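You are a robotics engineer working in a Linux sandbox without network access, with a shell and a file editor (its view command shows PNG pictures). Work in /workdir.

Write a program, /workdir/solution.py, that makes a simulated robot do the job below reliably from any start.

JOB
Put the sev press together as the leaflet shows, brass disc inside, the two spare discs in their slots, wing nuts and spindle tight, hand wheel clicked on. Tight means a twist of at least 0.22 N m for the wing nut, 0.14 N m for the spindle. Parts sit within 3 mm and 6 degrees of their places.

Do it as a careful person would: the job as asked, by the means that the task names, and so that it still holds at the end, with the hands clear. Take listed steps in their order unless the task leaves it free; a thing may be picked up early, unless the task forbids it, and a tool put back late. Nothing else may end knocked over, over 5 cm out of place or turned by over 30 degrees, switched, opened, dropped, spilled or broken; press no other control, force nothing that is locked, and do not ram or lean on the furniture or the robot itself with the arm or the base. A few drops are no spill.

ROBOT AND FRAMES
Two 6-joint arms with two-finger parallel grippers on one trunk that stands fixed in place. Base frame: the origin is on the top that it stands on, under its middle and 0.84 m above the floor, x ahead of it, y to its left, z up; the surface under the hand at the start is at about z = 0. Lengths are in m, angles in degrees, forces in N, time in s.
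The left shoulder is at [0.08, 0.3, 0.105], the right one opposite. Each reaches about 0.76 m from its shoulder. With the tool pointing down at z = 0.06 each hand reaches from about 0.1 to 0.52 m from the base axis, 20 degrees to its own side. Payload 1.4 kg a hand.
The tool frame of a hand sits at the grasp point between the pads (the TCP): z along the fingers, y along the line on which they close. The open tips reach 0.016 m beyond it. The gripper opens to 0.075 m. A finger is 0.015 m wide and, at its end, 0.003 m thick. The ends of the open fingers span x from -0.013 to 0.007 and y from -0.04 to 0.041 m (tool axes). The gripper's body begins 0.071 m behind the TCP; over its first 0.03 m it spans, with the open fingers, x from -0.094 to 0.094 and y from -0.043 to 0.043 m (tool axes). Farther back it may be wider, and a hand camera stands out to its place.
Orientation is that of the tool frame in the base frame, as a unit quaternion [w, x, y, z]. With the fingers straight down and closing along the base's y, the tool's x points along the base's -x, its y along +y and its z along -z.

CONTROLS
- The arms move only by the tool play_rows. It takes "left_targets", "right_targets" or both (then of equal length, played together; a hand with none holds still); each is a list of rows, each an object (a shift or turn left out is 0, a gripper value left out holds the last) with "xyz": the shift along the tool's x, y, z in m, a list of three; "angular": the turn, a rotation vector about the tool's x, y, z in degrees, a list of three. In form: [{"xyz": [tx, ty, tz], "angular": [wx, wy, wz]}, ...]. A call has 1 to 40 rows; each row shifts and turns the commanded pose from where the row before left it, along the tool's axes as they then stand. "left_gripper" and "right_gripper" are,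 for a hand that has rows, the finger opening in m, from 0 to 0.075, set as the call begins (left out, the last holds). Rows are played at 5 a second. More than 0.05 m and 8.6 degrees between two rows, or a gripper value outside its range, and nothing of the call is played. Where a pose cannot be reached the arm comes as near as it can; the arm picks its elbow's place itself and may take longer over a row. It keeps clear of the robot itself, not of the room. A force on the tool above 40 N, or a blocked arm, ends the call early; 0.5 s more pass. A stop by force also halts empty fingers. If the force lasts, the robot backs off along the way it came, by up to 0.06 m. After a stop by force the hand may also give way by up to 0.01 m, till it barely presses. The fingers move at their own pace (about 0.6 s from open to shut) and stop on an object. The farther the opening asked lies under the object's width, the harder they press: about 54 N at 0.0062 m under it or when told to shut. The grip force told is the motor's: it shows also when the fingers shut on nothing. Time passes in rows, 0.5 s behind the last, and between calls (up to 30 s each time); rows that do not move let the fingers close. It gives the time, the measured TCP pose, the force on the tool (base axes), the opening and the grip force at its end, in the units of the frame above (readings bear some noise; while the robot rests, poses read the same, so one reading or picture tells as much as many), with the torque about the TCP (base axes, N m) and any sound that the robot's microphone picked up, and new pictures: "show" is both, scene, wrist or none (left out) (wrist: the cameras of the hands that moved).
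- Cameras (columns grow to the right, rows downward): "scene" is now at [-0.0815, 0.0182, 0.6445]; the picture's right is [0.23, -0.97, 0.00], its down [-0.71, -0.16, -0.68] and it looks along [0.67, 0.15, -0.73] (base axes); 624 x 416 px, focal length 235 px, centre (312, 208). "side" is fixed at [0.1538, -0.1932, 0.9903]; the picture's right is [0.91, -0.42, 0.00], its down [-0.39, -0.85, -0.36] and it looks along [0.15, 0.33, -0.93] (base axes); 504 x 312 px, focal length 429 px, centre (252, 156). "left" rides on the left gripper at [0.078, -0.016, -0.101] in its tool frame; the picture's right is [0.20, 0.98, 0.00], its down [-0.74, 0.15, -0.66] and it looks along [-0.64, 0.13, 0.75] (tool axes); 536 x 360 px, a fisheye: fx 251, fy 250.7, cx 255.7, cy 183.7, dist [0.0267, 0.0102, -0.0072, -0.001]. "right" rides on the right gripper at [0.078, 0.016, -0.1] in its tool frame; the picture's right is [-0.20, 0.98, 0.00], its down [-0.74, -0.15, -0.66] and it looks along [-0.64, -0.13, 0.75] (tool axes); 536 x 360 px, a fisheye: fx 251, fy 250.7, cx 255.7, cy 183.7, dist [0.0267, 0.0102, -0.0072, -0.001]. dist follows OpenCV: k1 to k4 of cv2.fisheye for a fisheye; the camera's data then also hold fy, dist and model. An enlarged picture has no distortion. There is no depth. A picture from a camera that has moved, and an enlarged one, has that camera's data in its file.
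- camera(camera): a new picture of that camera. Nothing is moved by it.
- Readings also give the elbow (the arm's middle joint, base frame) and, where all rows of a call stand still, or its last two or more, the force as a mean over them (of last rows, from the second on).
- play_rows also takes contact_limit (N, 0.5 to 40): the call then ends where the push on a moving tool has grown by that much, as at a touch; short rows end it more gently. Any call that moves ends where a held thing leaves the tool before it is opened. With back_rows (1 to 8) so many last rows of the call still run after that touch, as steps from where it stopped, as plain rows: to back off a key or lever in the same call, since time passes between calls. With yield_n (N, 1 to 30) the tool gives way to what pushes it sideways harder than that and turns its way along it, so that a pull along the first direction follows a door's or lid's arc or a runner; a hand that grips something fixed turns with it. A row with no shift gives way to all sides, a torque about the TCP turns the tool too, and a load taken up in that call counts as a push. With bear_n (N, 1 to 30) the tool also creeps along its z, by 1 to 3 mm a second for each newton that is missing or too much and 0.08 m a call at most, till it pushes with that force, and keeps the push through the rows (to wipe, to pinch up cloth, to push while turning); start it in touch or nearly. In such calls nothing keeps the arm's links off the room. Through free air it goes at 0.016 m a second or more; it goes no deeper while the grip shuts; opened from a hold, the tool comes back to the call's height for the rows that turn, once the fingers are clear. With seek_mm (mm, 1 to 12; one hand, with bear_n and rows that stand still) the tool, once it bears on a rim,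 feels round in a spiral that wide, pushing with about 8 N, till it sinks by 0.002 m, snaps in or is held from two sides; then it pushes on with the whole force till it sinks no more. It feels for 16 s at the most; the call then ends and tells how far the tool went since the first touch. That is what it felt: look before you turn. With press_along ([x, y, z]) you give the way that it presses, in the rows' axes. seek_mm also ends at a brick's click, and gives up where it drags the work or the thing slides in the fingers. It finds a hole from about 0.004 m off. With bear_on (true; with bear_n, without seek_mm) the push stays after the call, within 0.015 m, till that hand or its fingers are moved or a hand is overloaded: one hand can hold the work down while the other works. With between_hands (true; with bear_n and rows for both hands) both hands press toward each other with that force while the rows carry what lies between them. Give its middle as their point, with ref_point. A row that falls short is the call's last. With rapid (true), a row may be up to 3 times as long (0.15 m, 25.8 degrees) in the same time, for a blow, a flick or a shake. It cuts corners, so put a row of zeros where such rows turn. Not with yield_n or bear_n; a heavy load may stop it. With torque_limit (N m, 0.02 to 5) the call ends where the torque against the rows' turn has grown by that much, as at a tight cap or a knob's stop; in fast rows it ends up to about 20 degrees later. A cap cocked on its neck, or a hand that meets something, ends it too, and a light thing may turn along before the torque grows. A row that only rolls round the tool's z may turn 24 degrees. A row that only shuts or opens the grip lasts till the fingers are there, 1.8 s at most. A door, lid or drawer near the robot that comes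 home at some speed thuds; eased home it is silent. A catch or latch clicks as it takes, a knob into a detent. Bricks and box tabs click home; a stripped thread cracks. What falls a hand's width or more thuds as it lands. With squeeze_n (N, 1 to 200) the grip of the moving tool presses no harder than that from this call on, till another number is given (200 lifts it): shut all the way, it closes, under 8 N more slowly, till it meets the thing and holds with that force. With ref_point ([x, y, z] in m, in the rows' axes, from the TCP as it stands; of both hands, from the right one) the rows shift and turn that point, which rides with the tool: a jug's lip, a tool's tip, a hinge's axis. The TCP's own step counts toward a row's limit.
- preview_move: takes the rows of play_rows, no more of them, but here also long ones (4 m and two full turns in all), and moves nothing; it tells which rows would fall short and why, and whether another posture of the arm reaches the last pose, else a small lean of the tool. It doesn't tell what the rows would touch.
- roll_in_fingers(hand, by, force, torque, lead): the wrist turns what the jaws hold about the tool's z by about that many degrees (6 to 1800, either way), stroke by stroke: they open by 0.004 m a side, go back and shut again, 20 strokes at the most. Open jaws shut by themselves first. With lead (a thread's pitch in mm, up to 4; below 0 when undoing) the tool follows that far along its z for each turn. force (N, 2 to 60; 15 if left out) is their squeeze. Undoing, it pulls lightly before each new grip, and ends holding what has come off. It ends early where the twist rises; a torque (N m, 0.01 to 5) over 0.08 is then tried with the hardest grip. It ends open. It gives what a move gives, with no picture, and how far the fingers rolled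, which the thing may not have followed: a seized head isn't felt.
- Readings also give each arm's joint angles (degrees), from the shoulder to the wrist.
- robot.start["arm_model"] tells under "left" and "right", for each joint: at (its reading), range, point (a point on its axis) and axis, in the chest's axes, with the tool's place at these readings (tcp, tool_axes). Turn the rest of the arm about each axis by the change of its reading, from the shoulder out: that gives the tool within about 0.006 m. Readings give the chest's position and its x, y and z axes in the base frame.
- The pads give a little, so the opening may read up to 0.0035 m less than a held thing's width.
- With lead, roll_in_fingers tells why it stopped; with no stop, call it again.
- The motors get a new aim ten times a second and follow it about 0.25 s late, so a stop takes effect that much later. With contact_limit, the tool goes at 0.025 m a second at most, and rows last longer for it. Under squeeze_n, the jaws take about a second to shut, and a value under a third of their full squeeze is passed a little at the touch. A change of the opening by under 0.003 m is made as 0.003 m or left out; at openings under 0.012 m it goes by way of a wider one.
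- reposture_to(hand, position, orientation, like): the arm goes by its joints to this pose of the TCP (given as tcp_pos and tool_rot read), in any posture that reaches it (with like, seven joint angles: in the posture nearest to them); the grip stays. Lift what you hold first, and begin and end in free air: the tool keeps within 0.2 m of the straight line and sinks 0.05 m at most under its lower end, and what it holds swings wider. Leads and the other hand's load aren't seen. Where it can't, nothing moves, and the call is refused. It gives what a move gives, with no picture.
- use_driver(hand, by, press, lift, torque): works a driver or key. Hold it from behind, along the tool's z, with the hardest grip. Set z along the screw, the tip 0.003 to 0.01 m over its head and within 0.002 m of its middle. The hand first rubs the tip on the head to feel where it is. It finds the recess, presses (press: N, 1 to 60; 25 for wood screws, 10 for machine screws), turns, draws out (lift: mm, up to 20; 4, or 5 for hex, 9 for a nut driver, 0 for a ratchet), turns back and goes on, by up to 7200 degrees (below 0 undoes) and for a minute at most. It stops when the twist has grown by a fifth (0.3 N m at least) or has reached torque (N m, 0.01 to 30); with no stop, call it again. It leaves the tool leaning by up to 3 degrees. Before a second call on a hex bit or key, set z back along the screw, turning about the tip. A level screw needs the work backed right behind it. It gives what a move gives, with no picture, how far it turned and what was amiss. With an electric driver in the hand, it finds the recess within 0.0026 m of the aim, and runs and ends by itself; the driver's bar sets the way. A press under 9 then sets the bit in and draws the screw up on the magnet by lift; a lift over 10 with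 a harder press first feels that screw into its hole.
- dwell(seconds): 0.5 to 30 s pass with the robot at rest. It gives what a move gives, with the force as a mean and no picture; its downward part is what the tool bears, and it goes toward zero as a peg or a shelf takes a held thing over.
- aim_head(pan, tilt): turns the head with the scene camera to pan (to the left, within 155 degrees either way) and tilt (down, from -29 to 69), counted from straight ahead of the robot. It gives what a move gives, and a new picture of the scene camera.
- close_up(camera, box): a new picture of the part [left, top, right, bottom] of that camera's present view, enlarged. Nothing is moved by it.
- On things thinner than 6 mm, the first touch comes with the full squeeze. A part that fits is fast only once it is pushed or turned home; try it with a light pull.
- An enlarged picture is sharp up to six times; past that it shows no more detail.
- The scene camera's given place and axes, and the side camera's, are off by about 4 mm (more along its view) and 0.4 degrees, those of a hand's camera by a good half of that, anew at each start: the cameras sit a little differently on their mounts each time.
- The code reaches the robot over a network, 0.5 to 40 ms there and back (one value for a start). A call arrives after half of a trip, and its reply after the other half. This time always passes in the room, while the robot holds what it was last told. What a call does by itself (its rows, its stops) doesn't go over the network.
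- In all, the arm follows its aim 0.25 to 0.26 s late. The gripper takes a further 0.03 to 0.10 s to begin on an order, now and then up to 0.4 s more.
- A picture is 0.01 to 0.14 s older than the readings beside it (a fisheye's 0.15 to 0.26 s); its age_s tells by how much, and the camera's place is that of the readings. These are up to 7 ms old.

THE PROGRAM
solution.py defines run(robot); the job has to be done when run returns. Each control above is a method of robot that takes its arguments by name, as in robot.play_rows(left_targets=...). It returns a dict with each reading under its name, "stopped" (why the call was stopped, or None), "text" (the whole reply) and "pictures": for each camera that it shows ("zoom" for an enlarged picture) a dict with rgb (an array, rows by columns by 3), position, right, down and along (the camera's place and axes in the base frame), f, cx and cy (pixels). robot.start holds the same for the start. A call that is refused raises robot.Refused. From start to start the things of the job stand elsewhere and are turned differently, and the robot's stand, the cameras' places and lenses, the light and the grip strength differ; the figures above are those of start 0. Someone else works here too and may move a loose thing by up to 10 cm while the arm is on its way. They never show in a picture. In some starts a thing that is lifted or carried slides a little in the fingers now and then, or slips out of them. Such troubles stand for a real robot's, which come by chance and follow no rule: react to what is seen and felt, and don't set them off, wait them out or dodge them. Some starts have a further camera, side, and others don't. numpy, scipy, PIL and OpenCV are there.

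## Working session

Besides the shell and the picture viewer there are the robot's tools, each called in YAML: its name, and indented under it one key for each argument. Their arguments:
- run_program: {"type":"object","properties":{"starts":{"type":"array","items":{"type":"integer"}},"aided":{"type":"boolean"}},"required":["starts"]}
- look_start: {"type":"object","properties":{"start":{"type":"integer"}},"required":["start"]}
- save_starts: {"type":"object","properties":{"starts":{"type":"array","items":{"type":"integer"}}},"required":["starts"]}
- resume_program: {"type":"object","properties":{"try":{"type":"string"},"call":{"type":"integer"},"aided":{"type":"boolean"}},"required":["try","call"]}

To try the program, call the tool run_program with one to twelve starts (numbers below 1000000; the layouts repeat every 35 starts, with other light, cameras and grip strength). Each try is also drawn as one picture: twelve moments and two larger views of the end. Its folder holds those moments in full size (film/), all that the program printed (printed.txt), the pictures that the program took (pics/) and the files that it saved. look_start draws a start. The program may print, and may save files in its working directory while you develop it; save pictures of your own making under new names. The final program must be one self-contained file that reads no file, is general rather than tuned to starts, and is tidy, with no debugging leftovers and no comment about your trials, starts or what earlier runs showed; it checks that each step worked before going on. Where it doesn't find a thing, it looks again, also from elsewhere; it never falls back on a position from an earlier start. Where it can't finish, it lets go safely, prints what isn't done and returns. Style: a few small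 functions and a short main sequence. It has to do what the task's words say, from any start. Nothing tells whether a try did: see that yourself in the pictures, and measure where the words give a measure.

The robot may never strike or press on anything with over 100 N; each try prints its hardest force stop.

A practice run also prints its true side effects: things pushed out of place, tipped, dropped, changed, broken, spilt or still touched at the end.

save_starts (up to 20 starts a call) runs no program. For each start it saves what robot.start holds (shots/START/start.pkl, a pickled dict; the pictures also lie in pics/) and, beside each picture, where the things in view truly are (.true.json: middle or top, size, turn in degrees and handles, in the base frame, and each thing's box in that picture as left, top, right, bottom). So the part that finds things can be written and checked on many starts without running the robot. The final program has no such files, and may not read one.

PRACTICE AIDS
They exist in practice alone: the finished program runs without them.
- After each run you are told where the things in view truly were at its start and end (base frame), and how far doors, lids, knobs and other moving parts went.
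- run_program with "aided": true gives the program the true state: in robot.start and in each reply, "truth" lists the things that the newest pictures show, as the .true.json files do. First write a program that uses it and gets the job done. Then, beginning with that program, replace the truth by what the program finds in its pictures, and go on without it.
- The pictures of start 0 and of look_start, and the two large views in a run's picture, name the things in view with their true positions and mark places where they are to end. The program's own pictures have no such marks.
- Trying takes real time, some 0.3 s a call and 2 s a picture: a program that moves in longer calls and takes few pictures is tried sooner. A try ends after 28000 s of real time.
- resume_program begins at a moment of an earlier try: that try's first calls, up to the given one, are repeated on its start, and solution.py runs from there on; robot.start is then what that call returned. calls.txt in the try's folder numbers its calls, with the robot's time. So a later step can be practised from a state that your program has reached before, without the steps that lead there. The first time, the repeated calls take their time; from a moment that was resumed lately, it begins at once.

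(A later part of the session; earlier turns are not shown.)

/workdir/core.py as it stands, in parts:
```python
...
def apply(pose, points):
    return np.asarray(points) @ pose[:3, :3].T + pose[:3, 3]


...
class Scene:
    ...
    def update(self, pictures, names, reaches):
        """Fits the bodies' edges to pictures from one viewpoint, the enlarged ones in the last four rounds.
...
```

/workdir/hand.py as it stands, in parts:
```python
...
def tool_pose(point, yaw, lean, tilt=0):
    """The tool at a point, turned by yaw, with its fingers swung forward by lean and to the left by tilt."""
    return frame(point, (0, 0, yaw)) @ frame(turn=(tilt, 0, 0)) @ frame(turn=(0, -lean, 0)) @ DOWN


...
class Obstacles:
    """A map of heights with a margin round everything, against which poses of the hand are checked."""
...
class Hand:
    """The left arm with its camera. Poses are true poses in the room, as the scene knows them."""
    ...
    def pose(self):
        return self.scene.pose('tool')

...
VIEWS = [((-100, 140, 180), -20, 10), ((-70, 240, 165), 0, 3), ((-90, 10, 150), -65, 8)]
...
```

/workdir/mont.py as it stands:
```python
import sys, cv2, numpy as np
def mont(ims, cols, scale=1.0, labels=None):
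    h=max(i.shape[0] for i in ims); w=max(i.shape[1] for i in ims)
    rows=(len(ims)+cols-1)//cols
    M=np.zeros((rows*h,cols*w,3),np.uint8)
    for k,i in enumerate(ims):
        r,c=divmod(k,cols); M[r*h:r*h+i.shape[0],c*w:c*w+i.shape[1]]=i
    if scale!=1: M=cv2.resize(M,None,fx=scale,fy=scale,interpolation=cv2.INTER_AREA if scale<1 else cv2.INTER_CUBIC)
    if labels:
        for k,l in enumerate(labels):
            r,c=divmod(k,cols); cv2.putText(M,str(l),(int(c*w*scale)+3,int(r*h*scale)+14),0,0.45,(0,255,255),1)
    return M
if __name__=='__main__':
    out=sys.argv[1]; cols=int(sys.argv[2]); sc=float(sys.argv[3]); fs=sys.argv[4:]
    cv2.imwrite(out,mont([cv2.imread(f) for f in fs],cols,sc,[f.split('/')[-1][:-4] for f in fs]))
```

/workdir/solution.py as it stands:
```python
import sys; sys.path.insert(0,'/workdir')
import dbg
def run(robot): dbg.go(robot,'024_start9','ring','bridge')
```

```bash
cd /workdir; cut -c1-200 runs/026_start9/trace.txt | grep -v " approach n"
```

```text
===== ring 278 real 0
#279 t258 travel n11 tool [-99.3 139.6 179.8 30.0 167.4 -3.1] miss [0.6 -0.1 -0.3] w19.9/0 F[-0.3 -0.3 -1.4] Tz0.0   
   look 54 view_from ring fit 0.76 base 0.61 at [37.0 235.0 15.9 0.1 -0.1 0.0] 
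#281 t261 travel n9 tool [58.8 236.5 74.0 121.6 122.7 -10.0] miss [-1.6 0.4 0.0] w19.9/0 F[-2.6 -1.1 -1.4] Tz0.02   
   look 55 pick ring fit 0.93 base 0.65 at [37.4 235.7 15.9 0.1 -0.0 -90.0] 
#284 t263 pick n3 tool [62.5 236.1 42.6 122.3 121.9 -10.4] miss [1.7 -0.4 1.7] w19.9/0 F[-0.7 0.6 0.5] Tz-0.02   
   look 56 pick ring fit 0.91 base 0.61 at [37.3 235.6 16.0 0.0 0.0 -90.0] 
#293 t270 pick n0 tool [61.7 235.5 28.7 122.3 121.7 -10.8] miss  w4.3/16 F[0.5 0.2 0.4] Tz0.04   
   look 57 pick ring fit 0.64 base 0.60 at [38.5 234.6 15.7 3.4 4.1 -88.3] inhand [0.5 0.4 -0.2 0.2 4.9 -1.9]
#296 t271 pick n4 ring [37.9 235.1 57.7 3.2 4.6 -88.2] miss [-0.5 0.4 -3.1] w4.3/16 F[0.5 -0.4 -0.3] Tz0.06   
#297 t276 travel n20 ring [-1.1 -1.1 117.7 14.8 -0.1 -0.0] miss [-1.1 -1.1 2.7] w4.3/16 F[-2.1 0.7 -1.3] Tz-0.01   
   look 58 bring ring fit 0.73 base 0.63 at [0.3 -1.5 116.5 14.8 -1.0 0.6] inhand [-0.2 0.6 1.2 -0.1 4.1 -2.7]
#304 t280 dip n2 ring [-0.8 -0.0 100.0 15.3 0.4 -0.3] miss [-0.6 -0.2 -2.9] w4.3/16 F[2.9 -2.7 1.8] Tz0.02   
   look 59 dip ring fit 0.75 base 0.64 at [0.4 1.1 99.8 15.4 0.3 -0.1] inhand [-0.3 0.6 1.4 -0.1 4.0 -2.7]
#312 t285 dip n1 ring [-0.5 -1.5 93.5 15.2 0.1 0.0] miss [-0.8 0.5 1.0] w4.3/16 F[-0.6 0.6 -0.6] Tz-0.02   
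#313 t285 release n1 ring [-0.5 -1.2 93.7 15.2 0.1 0.0] miss [-0.0 0.3 0.2] w4.3/16 F[-0.4 2.2 -0.6] Tz-0.03   
#314 t286 release n0 tool [-2.6 16.8 112.3 6.2 164.8 22.1] miss  w12.3/0 F[0.6 -1.1 0.5] Tz0.0   
#315 t288 check_seat n4 tool [-4.1 17.4 138.9 5.6 164.6 21.7] miss [-1.5 0.5 1.6] w12.3/0 F[-1.1 1.1 -1.3] Tz-0.02   
   look 60 check_seat ring fit 0.56 base 0.61 at [-1.5 -0.4 79.8 -0.9 0.5 0.2] 
DONE ring #317 t288 [-1.5 -0.4 79.8 -0.9 0.5 0.2] 0.56
===== barrel 317 real 50
#318 t291 travel n10 tool [-98.5 138.7 179.8 29.7 167.2 -2.7] miss [1.5 -1.0 -0.3] w20.3/0 F[-0.4 -0.5 0.5] Tz-0.01   
   look 61 view_from barrel fit 0.73 base 0.60 at [-119.8 195.3 8.1 0.0 0.0 0.0] 
#320 t293 travel n3 tool [-124.5 193.8 119.3 0.3 162.7 0.2] miss [-2.1 -1.6 0.6] w66.8/0 F[0.3 0.5 -0.1] Tz0.01   
   look 62 pick barrel fit 0.83 base 0.66 at [-119.2 195.5 8.1 0.0 -0.0 40.0] 
#323 t294 pick n3 tool [-121.7 195.5 84.5 -0.3 162.2 0.4] miss [-0.0 0.1 -1.2] w66.8/0 F[0.3 0.3 -0.5] Tz-0.02   
   look 63 pick barrel fit 0.86 base 0.69 at [-119.3 195.4 8.1 0.0 -0.0 39.9] 
#332 t301 pick n0 tool [-121.6 195.3 73.3 -0.4 161.7 0.1] miss  w50.4/26 F[-0.2 -1.4 0.2] Tz0.01   
   look 64 pick barrel fit 0.79 base 0.68 at [-119.5 195.4 8.3 -0.0 0.0 39.5] inhand [0.1 0.1 -0.7 0.2 0.3 0.7]
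#335 t303 pick n4 tool [-122.6 196.3 115.3 -0.7 161.8 0.3] miss [-0.9 0.9 -3.0] w36.8/0 F[-0.9 -0.4 -1.3] Tz-0.01 RAISED stopped in row 4 (left hand): the held thing left the tool; the commanded pose 
#336 t304 travel n3 tool [-100.6 140.5 179.1 29.2 167.5 -2.0] miss [-0.9 0.5 -0.9] w21.7/0 F[-0.9 1.0 -0.2] Tz0.01   
   look 65 view_from barrel fit 0.38 base 0.62 at [-121.9 198.6 8.1 0.0 -0.0 39.5] 
   look 66 find_again barrel fit 0.67 base 0.62 at [-125.3 197.8 8.0 0.1 -0.0 39.8] 
   look 67 find_again barrel fit 0.11 base 0.52 at [-142.4 72.9 8.0 0.0 -0.0 39.4] 
   look 68 find_again barrel fit 0.10 base 0.55 at [-143.4 71.6 7.9 0.0 -0.0 39.3] 
   look 69 find_again barrel fit 0.11 base 0.60 at [-166.1 225.0 0.1 0.0 -0.0 39.3] 
#346 t307 travel n3 tool [-127.6 196.4 120.1 1.0 162.3 -0.1] miss [0.6 -1.0 1.4] w67.3/0 F[0.2 -0.2 0.2] Tz0.0   
   look 70 pick barrel fit 0.86 base 0.66 at [-125.3 197.7 8.0 0.1 -0.0 39.8] 
#349 t308 pick n3 tool [-129.0 197.8 84.4 0.2 162.2 -0.2] miss [-1.2 0.1 -1.2] w67.3/0 F[0.7 -0.6 1.1] Tz0.0   
   look 71 pick barrel fit 0.86 base 0.69 at [-125.2 197.7 8.0 0.1 -0.0 39.8] 
#359 t316 pick n0 tool [-127.0 197.2 72.6 0.2 162.4 0.1] miss  w50.4/27 F[-0.1 -0.8 -0.8] Tz0.01   
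   look 72 pick barrel fit 0.79 base 0.66 at [-125.1 197.7 8.3 0.1 -0.0 39.5] inhand [0.2 0.1 -1.3 0.1 -0.3 0.4]
#362 t318 pick n4 barrel [-130.1 199.1 50.3 0.9 0.8 39.6] miss [-3.8 0.6 -2.9] w50.4/27 F[0.0 0.0 -2.8] Tz0.03   
#363 t321 travel n13 barrel [-1.3 4.4 107.1 1.0 -0.1 -0.1] miss [-1.5 3.2 2.1] w50.4/27 F[-1.3 0.4 -3.8] Tz-0.02   
   look 73 bring barrel fit 0.86 base 0.70 at [-2.1 4.0 107.0 1.1 -0.2 0.2] inhand [0.2 0.1 -1.4 -0.0 -0.3 -0.0]
#370 t325 insert n1 barrel [-0.5 -1.9 98.9 -0.2 0.2 -0.1] miss [-0.2 -1.7 0.4] w50.4/27 F[-1.7 1.2 -2.7] Tz0.0   
   look 74 insert barrel fit 0.87 base 0.65 at [0.0 -1.0 98.7 -0.1 0.2 0.1] inhand [0.2 0.1 -1.4 -0.0 -0.3 -0.1]
#377 t329 press_in n6 barrel [0.7 -0.0 84.8 -0.4 -0.1 0.2] miss [-0.1 0.5 3.4] w50.4/28 F[1.5 -0.6 0.6] Tz0.02   
#378 t330 insert n1 barrel [0.4 -0.4 84.8 -0.4 -0.1 0.2] miss [0.3 0.1 4.1] w50.4/27 F[0.9 -0.6 -0.5] Tz-0.01   
#379 t331 release n1 barrel [0.1 -0.3 85.1 -0.4 -0.3 0.2] miss [-0.6 0.1 0.3] w50.4/27 F[-1.3 1.4 -4.1] Tz-0.04   
#380 t332 release n0 tool [-0.1 0.2 152.5 55.2 152.0 -9.5] miss  w59.5/0 F[0.4 -0.2 -0.2] Tz0.0   
#381 t334 check_seat n4 tool [0.2 -0.7 183.8 54.7 150.3 -10.5] miss [0.5 -0.9 6.2] w59.5/0 F[-0.6 0.8 -0.8] Tz-0.01   
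   look 75 check_seat barrel fit 0.90 base 0.68 at [0.1 -0.3 84.3 -0.1 -0.3 0.3] 
DONE barrel #383 t334 [0.1 -0.3 84.3 -0.1 -0.3 0.3] 0.90
===== piston 383 real 119
#384 t337 travel n10 tool [-99.9 138.9 182.5 29.4 167.0 -2.8] miss [-0.1 -0.9 2.5] w19.6/0 F[0.6 0.0 -0.6] Tz-0.01   
   look 76 view_from piston fit 0.72 base 0.59 at [-126.5 118.1 7.9 -0.0 -0.0 0.0] 
#386 t339 travel n7 tool [-129.5 115.6 108.3 -40.2 149.8 8.8] miss [1.0 -0.3 -0.6] w29.6/0 F[-0.6 -0.5 0.3] Tz-0.02   
   look 77 pick piston fit 0.84 base 0.68 at [-126.5 118.4 7.9 -0.0 -0.0 70.0] 
#389 t341 pick n3 tool [-131.4 116.8 75.4 -40.2 149.5 9.4] miss [-1.1 0.5 -0.5] w29.6/0 F[0.5 0.6 0.0] Tz-0.03   
   look 78 pick piston fit 0.82 base 0.67 at [-126.4 118.5 7.9 0.0 -0.0 70.0] 
#396 t346 pick n0 tool [-129.9 116.2 62.7 -40.0 149.5 9.8] miss  w13.0/31 F[-1.1 -0.4 0.0] Tz0.01   
   look 79 pick piston fit 0.82 base 0.69 at [-126.2 118.6 7.7 0.3 0.0 69.9] inhand [-0.8 0.1 -1.0 0.1 0.1 0.0]
#399 t348 pick n4 piston [-128.1 120.8 50.8 0.9 -0.1 69.8] miss [-1.6 1.5 -2.0] w13.0/31 F[0.7 -0.1 0.6] Tz0.01   
#400 t352 travel n15 piston [1.2 0.7 170.2 0.0 -0.4 0.4] miss [0.8 0.7 3.2] w13.0/30 F[-0.6 0.7 -2.7] Tz0.03   
   look 80 bring piston fit 0.85 base 0.73 at [0.3 0.8 170.7 0.4 -0.5 0.5] inhand [-0.7 0.1 -1.1 0.1 0.1 -0.0]
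#406 t354 insert n1 piston [0.1 0.8 159.6 0.3 0.0 -0.0] miss [0.1 0.5 -1.4] w13.0/30 F[-0.8 0.4 -1.2] Tz0.05   
   look 81 insert piston fit 0.86 base 0.74 at [-0.2 0.8 159.7 0.3 0.1 0.0] inhand [-0.8 0.1 -1.0 0.0 0.2 -0.1]
#413 t359 press_in n6 piston [-0.1 0.9 141.5 0.1 0.4 -0.1] miss [0.4 0.9 -2.2] w13.0/30 F[0.1 -0.4 -0.3] Tz0.03   
#414 t361 insert n6 piston [1.1 -0.2 94.9 -0.2 0.2 -0.1] miss [1.4 0.1 -1.1] w13.0/30 F[0.4 -0.6 -0.7] Tz0.01   
#415 t362 release n1 piston [1.5 -0.3 94.8 -0.3 0.3 -0.1] miss [0.4 -0.0 -0.1] w13.0/30 F[2.3 -1.6 1.1] Tz-0.01   
#416 t363 release n0 tool [-1.1 1.6 149.6 53.0 145.4 -13.3] miss  w22.0/0 F[-0.3 1.5 -2.7] Tz-0.02   
#417 t364 check_seat n4 tool [-0.0 0.5 177.3 52.8 144.6 -14.0] miss [1.3 -1.0 2.7] w22.0/0 F[-0.5 0.7 -0.3] Tz0.0   
   look 82 check_seat piston fit 0.96 base 0.76 at [0.1 0.1 80.6 -0.1 -0.0 0.0] 
DONE piston #419 t364 [0.1 0.1 80.6 -0.1 -0.0 0.0] 0.96
===== bridge 419 real 160
#420 t367 travel n8 tool [-98.3 139.5 180.4 30.0 167.1 -2.7] miss [1.3 -0.4 0.4] w19.0/0 F[0.4 -0.5 0.9] Tz0.04   
   look 83 view_from bridge fit 0.76 base 0.59 at [115.4 4.9 15.9 0.1 -0.2 -0.0] 
#422 t372 travel n16 tool [112.7 10.4 86.5 79.6 133.6 -19.0] miss [-0.7 1.8 -0.8] w42.0/0 F[-0.2 -0.8 0.7] Tz0.0   
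   look 84 pick bridge fit 0.84 base 0.73 at [115.2 5.0 15.9 0.1 -0.2 -0.0] 
#425 t374 pick n3 tool [114.0 8.8 56.6 80.2 133.4 -19.2] miss [0.8 0.3 2.2] w42.0/0 F[-0.3 0.3 0.2] Tz0.0   
   look 85 pick bridge fit 0.83 base 0.71 at [115.2 5.1 15.9 0.1 -0.2 0.0] 
#433 t380 pick n0 tool [112.8 7.9 41.1 80.5 133.5 -19.4] miss  w25.4/30 F[0.4 0.3 0.2] Tz-0.01   
   look 86 pick bridge fit 0.86 base 0.68 at [114.7 4.2 15.9 0.3 -0.3 0.3] inhand [-1.0 -0.0 -1.6 -0.4 -0.0 -0.0]
#436 t382 pick n4 bridge [111.1 6.3 50.5 1.0 1.3 0.3] miss [-3.0 1.6 -10.3] w25.4/30 F[-1.4 0.1 -1.6] Tz-0.03   
#437 t384 travel n9 bridge [-1.3 0.8 189.3 0.0 -0.2 -0.6] miss [-1.4 0.7 1.3] w25.4/31 F[1.0 0.2 -0.3] Tz0.02   
   look 87 bring bridge fit 0.81 base 0.76 at [-1.1 1.0 189.1 -0.1 -0.5 -0.6] inhand [-1.0 -0.0 -1.5 -0.4 -0.3 0.2]
#444 t388 insert n1 bridge [1.0 -0.4 183.3 0.0 -0.0 0.0] miss [1.0 -0.4 -1.3] w25.4/30 F[0.0 0.3 -1.1] Tz0.0   
   look 88 insert bridge fit 0.83 base 0.74 at [0.9 -0.4 183.3 0.2 -0.1 -0.0] inhand [-1.0 -0.0 -1.5 -0.4 -0.3 0.2]
#452 t393 press_in n6 bridge [0.1 -0.3 167.2 -0.0 0.2 -0.0] miss [0.1 -0.3 0.9] w25.4/30 F[0.1 0.1 -1.3] Tz-0.01   
#453 t394 insert n2 bridge [0.2 0.0 155.1 -0.4 -0.0 -0.1] miss [0.2 0.2 3.1] w25.4/30 F[1.7 -0.4 0.2] Tz0.02   
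#454 t395 release n1 bridge [0.1 -0.2 155.4 -0.5 0.0 -0.1] miss [-0.1 -0.2 0.3] w25.4/31 F[0.7 -0.5 -2.7] Tz0.03   
#455 t396 release n0 tool [-0.4 1.7 181.5 80.0 132.9 -20.4] miss  w33.4/0 F[-0.8 1.5 -2.1] Tz-0.04   
#456 t398 check_seat n4 tool [0.3 1.0 212.9 79.5 131.6 -20.8] miss [0.9 -0.7 6.4] w33.4/0 F[-0.1 1.1 -1.1] Tz-0.02   
   look 89 check_seat bridge fit 0.80 base 0.68 at [-0.2 -0.5 154.8 -0.1 -0.4 -0.2] 
DONE bridge #458 t398 [-0.2 -0.5 154.8 -0.1 -0.4 -0.2] 0.80
===== first nut 458 real 206
```

View /workdir/runs/026_start9/film.png

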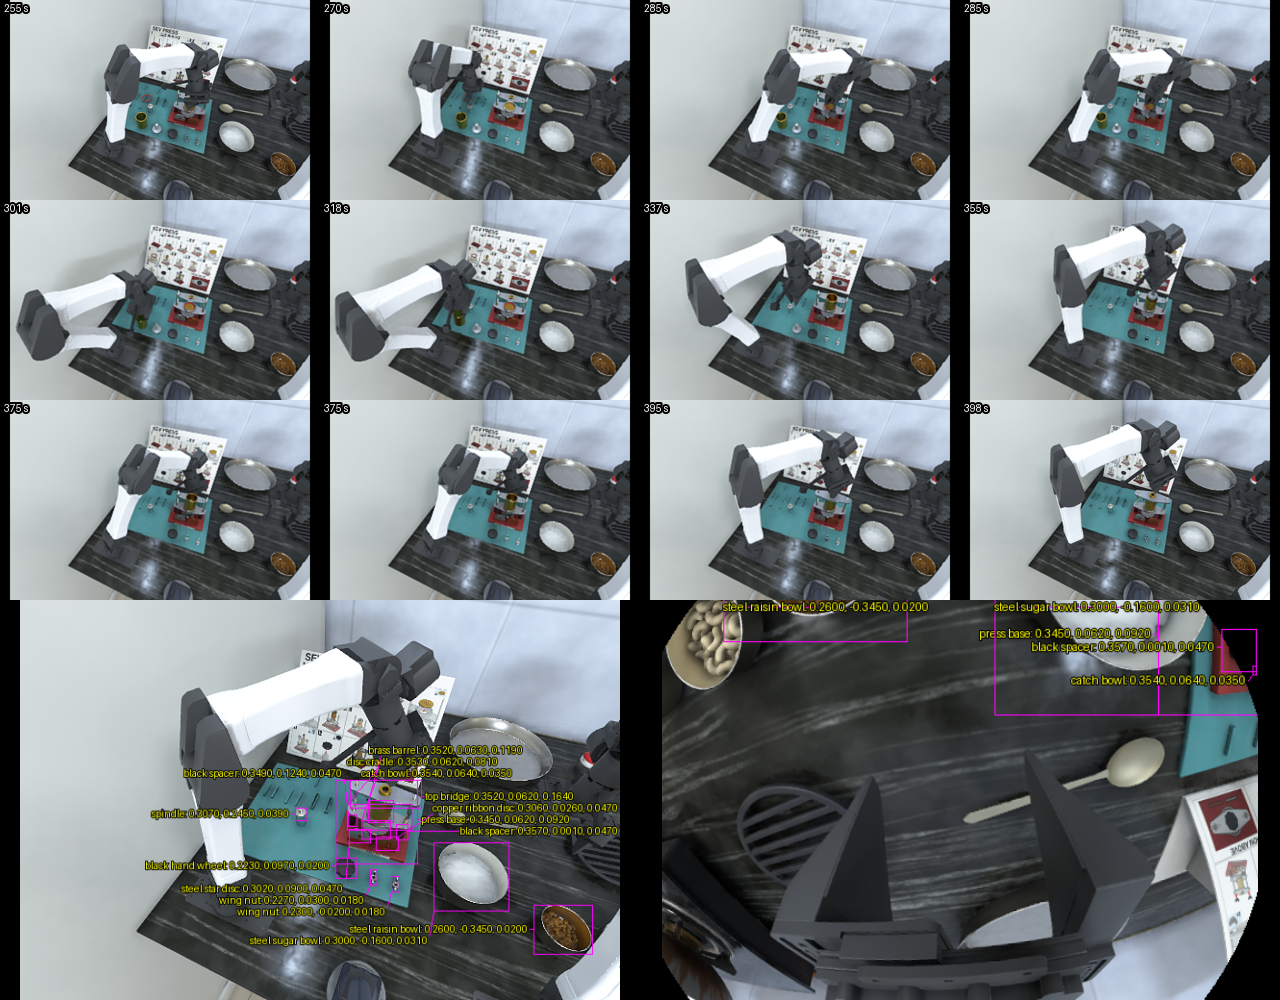

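```bash
cd /workdir
sed -i "s/dbg.go(robot,.*/dbg.go(robot,'026_start9','first nut','wheel')/" solution.py; cat solution.py
```

```text
import sys; sys.path.insert(0,'/workdir')
import dbg
def run(robot): dbg.go(robot,'026_start9','first nut','wheel')
```

resume_program:
  try: "026_start9"
  call: 458

```text
start 9: the program ran to its end; ended at 1147 s after 491 calls; force stops 0; side effects: none; picture: runs/027_start9/film.png
truly, at the start (base frame, m): press base middle [0.345, 0.062, 0.092], turned -87.0 degrees; catch bowl middle [0.216, 0.35, 0.021], turned -87.0 degrees; black spacer middle [0.3, 0.36, 0.033], turned -87.0 degrees; black spacer middle [0.303, 0.305, 0.033], turned -87.0 degrees; disc cradle middle [0.454, 0.304, 0.026], turned -87.0 degrees; brass sev disc middle [0.372, 0.369, 0.018], turned -87.0 degrees; steel star disc middle [0.387, 0.2, 0.033], turned -177.0 degrees; copper ribbon disc middle [0.384, 0.24, 0.033], turned -177.0 degrees; red sealing ring middle [0.376, 0.3, 0.018], turned -87.0 degrees; brass barrel middle [0.221, 0.25, 0.043], turned -87.0 degrees; piston middle [0.219, 0.173, 0.035], turned -87.0 degrees; top bridge middle [0.467, 0.074, 0.025], turned -87.0 degrees; wing nut middle [0.227, 0.03, 0.018], turned 3.0 degrees; wing nut middle [0.23, -0.02, 0.018], turned 3.0 degrees; spindle middle [0.307, 0.245, 0.039], turned -87.0 degrees; black hand wheel middle [0.223, 0.097, 0.02], turned -87.0 degrees
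truly, at the end (base frame, m): press base middle [0.344, 0.062, 0.092], turned -87.0 degrees; catch bowl middle [0.354, 0.063, 0.035], turned 138.0 degrees; black spacer middle [0.349, 0.123, 0.047], turned -117.0 degrees; black spacer middle [0.356, 0.0, 0.047], turned -101.0 degrees; disc cradle middle [0.353, 0.062, 0.081], turned -87.0 degrees; steel star disc middle [0.302, 0.09, 0.047], turned 93.0 degrees; copper ribbon disc middle [0.306, 0.026, 0.047], turned 93.0 degrees; red sealing ring middle [0.353, 0.062, 0.083], turned 3.0 degrees; brass barrel middle [0.213, 0.287, 0.033], turned 150.0 degrees; piston middle [0.353, 0.062, 0.108], turned -156.0 degrees; top bridge middle [0.351, 0.062, 0.164], turned -87.0 degrees; wing nut middle [0.349, 0.124, 0.173], turned -23.0 degrees; wing nut middle [0.356, 0.0, 0.173], turned -38.0 degrees; spindle middle [0.351, 0.062, 0.173], turned -88.0 degrees; black hand wheel middle [0.351, 0.062, 0.203], turned -132.0 degrees; steel raisin bowl middle [0.26, -0.345, 0.02], turned -90.0 degrees
```

```bash
cd /workdir; cat runs/027_start9/printed.txt; grep -E "=====|DONE|click_on|look .* (check_seat|view_from)" runs/027_start9/trace.txt | cut -c1-200; grep -c . runs/027_start9/trace.txt; diff <(head -458 runs/026_start9/calls.txt) <(head -458 runs/027_start9/calls.txt) | head -20
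```

```text
===== first nut 458 real 130
   look 90 view_from first nut fit 0.76 base 0.61 at [-126.7 -24.6 7.9 0.0 -0.0 -0.1] 
DONE first nut #604 t635 [0.0 62.1 163.2 -0.1 0.1 -26.3] 0.71
===== second nut 604 real 508
   look 121 view_from second nut fit 0.72 base 0.59 at [-126.6 -74.5 7.8 0.1 -0.0 0.0] 
DONE second nut #753 t873 [0.0 -62.0 163.3 -0.1 0.0 -41.7] 0.75
===== spindle 753 real 898
   look 152 view_from spindle fit 0.65 base 0.59 at [-34.8 185.4 9.1 0.1 -0.1 0.2] 
DONE spindle #907 t1109 [-0.1 0.1 143.0 -0.2 -0.3 -3.6] 0.72
===== wheel 907 real 1279
   look 183 view_from wheel fit 0.80 base 0.59 at [-126.6 42.0 7.9 0.1 -0.0 0.4] 
#939 t1134 click_on n0 wheel [-0.3 0.0 192.2 -0.2 -0.1 0.0] miss  w43.6/51 F[0.3 -0.3 1.1] Tz-0.01   
#940 t1137 click_on n8 wheel [-1.1 1.1 190.9 -0.1 0.1 -0.1] miss [13.7 -10.2 25.2] w43.6/51 F[0.0 -0.2 7.4] Tz0.01   
#941 t1138 click_on n4 wheel [-2.3 0.5 190.0 -0.0 0.3 -0.2] miss [20.5 -17.0 36.3] w43.6/50 F[-1.2 0.9 8.4] Tz-0.04   
#942 t1140 click_on n4 wheel [-3.1 1.6 188.9 0.1 0.4 -0.0] miss [27.8 -22.4 46.2] w43.6/51 F[-0.4 0.0 12.9] Tz0.02   
#943 t1141 click_on n4 wheel [-3.0 2.0 187.6 0.4 0.7 -0.2] miss [36.5 -28.7 54.8] w43.6/51 F[-0.5 0.8 16.5] Tz0.06   snap
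#944 t1144 click_on n10 wheel [-0.9 -0.2 191.0 -0.3 -0.2 -0.2] miss [-0.7 -0.4 -1.6] w43.6/51 F[-0.6 0.1 -1.5] Tz-0.02   
   look 189 check_seat wheel fit 0.71 base 0.52 at [-1.0 0.1 191.1 -0.2 -0.1 0.2] 
DONE wheel #949 t1147 [-1.0 0.1 191.1 -0.2 -0.1 0.2] 0.71
===== wheel 949 real 1337
396
335,458c335,458
< 335 302.8 s play_rows
< 336 304.3 s play_rows
< 337 304.3 s camera
< 338 304.7 s camera
< 339 304.7 s close_up
< 340 304.9 s camera
< 341 304.9 s close_up
< 342 305.1 s camera
< 343 305.1 s close_up
< 344 305.3 s camera
< 345 305.3 s close_up
< 346 306.9 s play_rows
< 347 306.9 s camera
< 348 306.9 s close_up
< 349 308.4 s play_rows
< 350 308.5 s camera
< 351 308.5 s close_up
< 352 309.4 s play_rows
< 353 310.1 s play_rows
```

View /workdir/runs/027_start9/film.png

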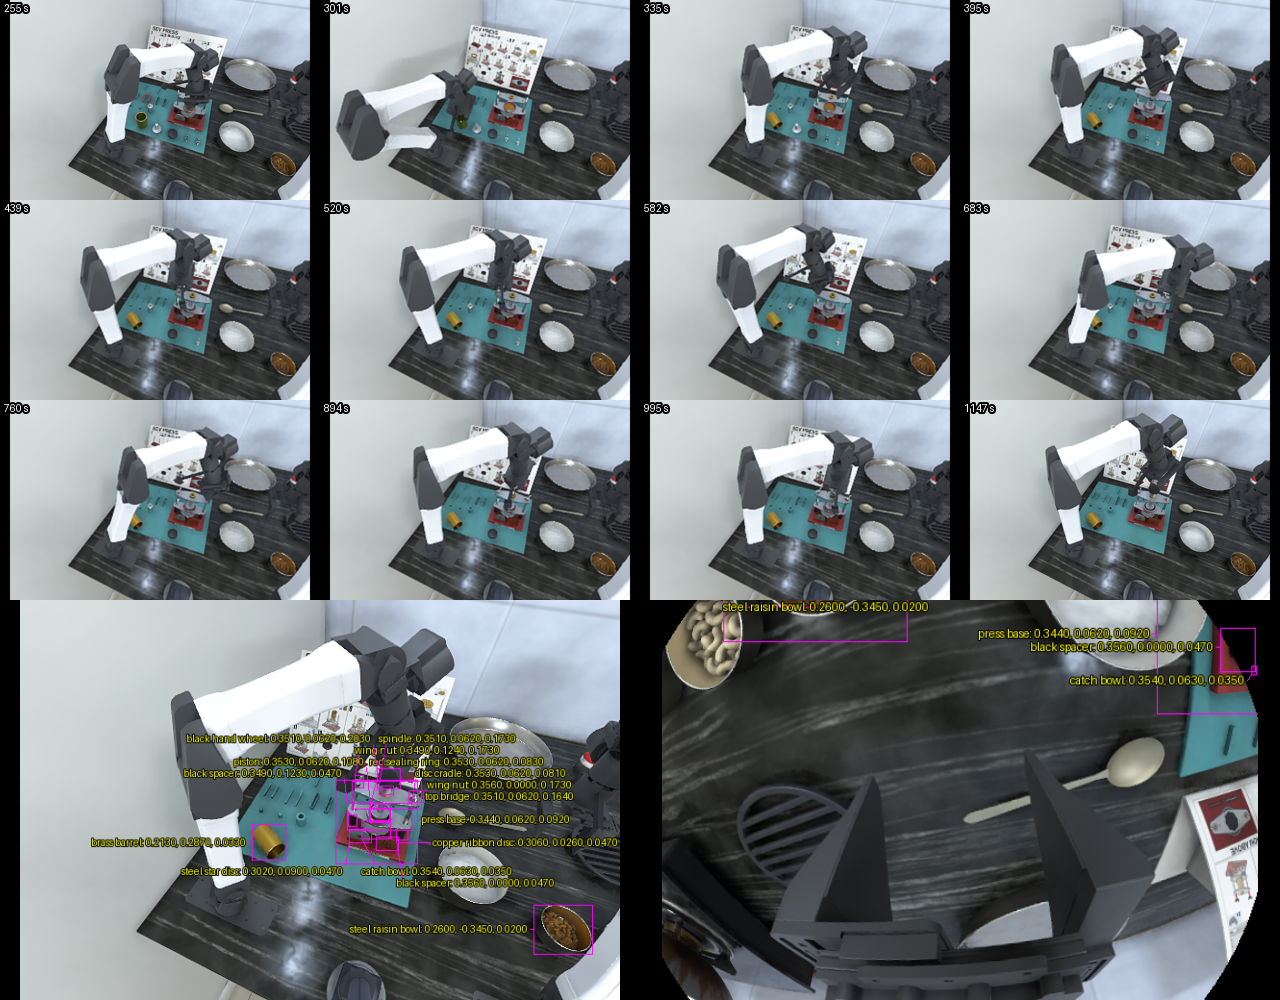

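```bash
cd /workdir
sed -n 333,338p runs/027_start9/calls.txt; cat > t36.py <<'E'
import dbg,pickle
from dbg import *
n,_,st=pickle.load(open('runs/024_start9/ck_ring.pkl','rb')); h=Hand.__new__(Hand); vars(h).update(pickle.loads(st)); S=h.scene
T=S.pose('mat')@tool_pose(*VIEWS[0])
for m in (14,5,0):
    O=Obstacles(S,20,m); P=apply(T,O.points); c=np.rint(P[:,:2]/2+(200,300)).astype(int); bad=P[:,2]<=O.heights[c[:,0],c[:,1]]
    print(m,bad.sum(),apply(inv(S.pose('mat')),P[bad])[:3],O.heights[c[:,0],c[:,1]][bad][:3])
print(sorted(S.parent.items()))
E
python3 t36.py; grep -E "twist|screw_down" runs/027_start9/trace.txt | grep -B4 -A3 -E "Tz0\.[3-9]" | cut -c1-170 | head -60
```

```text
333 300.8 s camera
334 300.8 s close_up
335 302.5 s play_rows
336 304.0 s play_rows
337 304.0 s camera
338 304.4 s camera
14 0 [] []
5 0 [] []
0 0 [] []
[('barrel', 'mat'), ('base', 'mat'), ('bowl', 'base'), ('brass disc', 'base'), ('bridge', 'mat'), ('camera', 'tool'), ('cradle', 'base'), ('fingers', 'tool'), ('first nut', 'mat'), ('first spacer', 'base'), ('mat', None), ('piston', 'mat'), ('ribbon disc', 'base'), ('ring', 'mat'), ('second nut', 'mat'), ('second spacer', 'base'), ('spindle', 'mat'), ('star disc', 'base'), ('tool', 'joints'), ('wheel', 'mat')]
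#588 t614 twist n12 tool [-0.3 66.4 183.0 101.0 118.8 -25.4] miss [0.4 0.1 0.6] w33.5/41 F[-0.6 -0.5 -0.3] Tz0.05   
#589 t617 screw_down n12 tool [-4.0 60.9 183.0 -12.4 151.1 2.4] miss [0.3 -0.3 0.4] w45.6/0 F[-0.1 1.1 -0.1] Tz-0.01   
#592 t621 twist n12 tool [-3.0 63.8 183.0 31.7 148.6 -7.8] miss [-2.2 -2.6 0.9] w12.9/37 F[-0.1 -0.2 1.4] Tz-0.01 stopped in row 7 (left hand): the torque grew by the amo
#593 t622 twist n1 tool [-3.0 63.8 183.0 35.0 148.0 -8.7] miss [0.9 -0.1 0.9] w13.0/37 F[0.7 -0.6 0.3] Tz0.17   
#594 t623 twist n1 tool [-2.6 64.2 182.9 39.5 147.2 -10.1] miss [1.1 0.0 0.9] w13.0/37 F[0.5 -1.0 2.7] Tz0.36   
#595 t624 twist n1 tool [-2.6 63.9 182.9 44.5 145.8 -11.5] miss [0.9 -0.5 0.9] w13.1/37 F[-0.5 -1.4 1.1] Tz0.26   
#596 t626 twist n1 tool [-2.4 64.3 182.9 49.2 144.3 -12.8] miss [1.0 -0.4 0.8] w13.1/38 F[0.5 -0.9 1.7] Tz0.35   
#597 t627 twist n1 tool [-2.0 64.9 183.0 54.2 142.8 -14.0] miss [1.2 -0.0 0.9] w13.1/38 F[0.5 -0.5 0.0] Tz0.42   
#598 t628 twist n1 tool [-1.7 65.0 182.9 58.6 141.3 -15.3] miss [1.2 -0.1 0.9] w13.3/38 F[-0.3 -0.8 0.2] Tz0.39   
#599 t629 twist n1 tool [-1.8 65.2 182.8 63.4 139.5 -16.4] miss [0.9 -0.2 0.8] w13.3/38 F[-1.0 -1.4 -0.3] Tz0.51   
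#600 t630 twist n1 tool [-1.6 65.5 182.9 68.0 137.4 -17.8] miss [0.9 -0.0 0.9] w13.3/38 F[-1.4 -2.7 0.0] Tz0.52   
#601 t633 screw_down n8 tool [-4.8 61.5 183.2 -12.4 151.1 2.9] miss [-0.5 0.2 0.9] w46.3/0 F[-0.8 0.0 -0.9] Tz-0.04   
#604 t635 screw_down n4 tool [-5.8 62.4 206.9 -12.4 151.2 2.8] miss [-0.8 0.3 -1.3] w46.3/0 F[-1.6 2.3 -1.9] Tz-0.03   
#636 t662 twist n11 tool [0.9 -58.5 188.4 116.7 106.7 -29.6] miss [0.6 -0.8 2.7] w13.8/51 F[-1.3 0.0 -0.9] Tz0.03   
--
#738 t853 twist n12 tool [0.0 -57.7 182.8 116.8 107.2 -28.6] miss [-0.3 -0.0 0.4] w33.7/41 F[-0.3 -0.3 0.9] Tz0.04   
#739 t857 screw_down n12 tool [-3.9 -62.4 182.0 5.9 151.6 -1.7] miss [0.6 -0.7 -0.6] w45.8/0 F[0.0 1.2 -0.5] Tz0.03   
#742 t861 twist n12 tool [-3.2 -58.7 181.9 54.8 142.9 -13.2] miss [-3.4 -1.2 -0.2] w13.0/37 F[-0.6 0.5 -0.2] Tz-0.03 stopped in row 7 (left hand): the torque grew by the 
#743 t862 twist n1 tool [-2.8 -58.6 182.0 57.7 142.1 -14.1] miss [0.3 0.3 -0.2] w13.0/37 F[-0.9 -1.2 -0.1] Tz0.23   
#744 t863 twist n1 tool [-2.4 -58.2 182.0 62.4 140.4 -15.4] miss [0.5 0.5 -0.1] w13.1/38 F[-2.0 -1.2 0.0] Tz0.35   
#745 t864 twist n1 tool [-2.3 -58.3 182.2 66.9 138.5 -16.3] miss [0.3 0.3 0.0] w13.1/38 F[0.2 -1.3 1.4] Tz0.32   
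#746 t865 twist n1 tool [-2.0 -57.9 182.1 71.7 136.3 -17.6] miss [0.4 0.4 -0.1] w13.1/38 F[-1.8 -1.2 -0.2] Tz0.37   
#747 t866 twist n1 tool [-1.5 -57.6 182.2 76.0 134.1 -18.9] miss [0.6 0.6 0.1] w13.1/38 F[-1.6 -0.9 -0.2] Tz0.38   
#748 t867 twist n1 tool [-1.2 -57.6 182.2 80.7 132.1 -20.0] miss [0.7 0.5 0.1] w13.3/38 F[-1.0 -0.9 -0.9] Tz0.43   
#749 t868 twist n1 tool [-0.9 -57.6 182.1 85.7 129.6 -21.1] miss [0.6 0.4 0.0] w13.3/39 F[-2.0 -0.5 -1.3] Tz0.42   
#750 t871 screw_down n8 tool [-4.1 -60.8 183.1 5.6 151.6 -1.9] miss [0.3 0.8 0.6] w46.3/0 F[1.0 0.3 -0.4] Tz0.03   
#753 t873 screw_down n4 tool [-5.1 -60.7 209.3 5.5 151.8 -1.8] miss [-1.1 -0.4 1.1] w46.3/0 F[-1.2 1.0 -1.3] Tz-0.02   
#789 t908 twist n10 tool [-1.2 5.2 199.7 108.9 111.7 -29.2] miss [-1.0 0.6 1.7] w26.8/41 F[-0.5 0.4 -0.1] Tz0.0   
--
#896 t1099 screw_down n12 tool [-4.1 0.3 189.2 -2.3 149.9 0.6] miss [0.6 0.4 -0.7] w39.9/0 F[-0.6 0.8 0.4] Tz0.0   
#899 t1101 twist n12 tool [-3.6 0.3 189.5 3.5 149.8 -1.0] miss [-3.1 -4.5 0.1] w26.8/41 F[-0.3 2.3 -0.6] Tz-0.21 stopped in row 4 (left hand): the torque grew by the amou
#900 t1102 twist n1 tool [-3.6 0.7 189.5 6.3 149.6 -1.6] miss [1.1 0.1 0.1] w26.8/41 F[1.5 -1.8 0.5] Tz0.17   
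#901 t1103 twist n1 tool [-3.3 0.9 189.4 11.4 149.3 -3.2] miss [1.4 0.0 0.1] w26.8/41 F[0.8 -1.2 1.0] Tz0.23   
#902 t1104 twist n1 tool [-3.1 1.1 189.4 15.2 148.8 -4.4] miss [1.5 -0.0 0.0] w26.8/41 F[0.8 -1.8 0.7] Tz0.37   
#903 t1106 twist n1 tool [-2.4 1.0 189.4 20.1 148.4 -5.9] miss [2.2 -0.4 0.1] w26.8/42 F[-0.1 -1.8 0.0] Tz0.42   
#904 t1108 screw_down n3 tool [-5.2 0.1 190.8 -3.2 149.6 0.5] miss [-0.5 0.2 1.0] w39.8/0 F[-0.5 0.0 -0.6] Tz-0.05   
#907 t1109 screw_down n4 tool [-5.8 1.0 214.9 -3.1 149.8 0.4] miss [-0.6 0.7 -0.7] w39.8/0 F[0.3 0.6 -1.1] Tz-0.02   
```

```bash
cd /workdir && sed -i "s/dbg.go(robot,.*/dbg.go(robot)/" solution.py; cat solution.py; nproc; free -g | head -2; df -h /workdir | tail -1; du -sh runs
```

```text
import sys; sys.path.insert(0,'/workdir')
import dbg
def run(robot): dbg.go(robot)
2
               total        used        free      shared  buff/cache   available
Mem:               3           0           3           0           0           3
/dev/vda        252G  4.7G   77G   6% /
2.9G	runs
```

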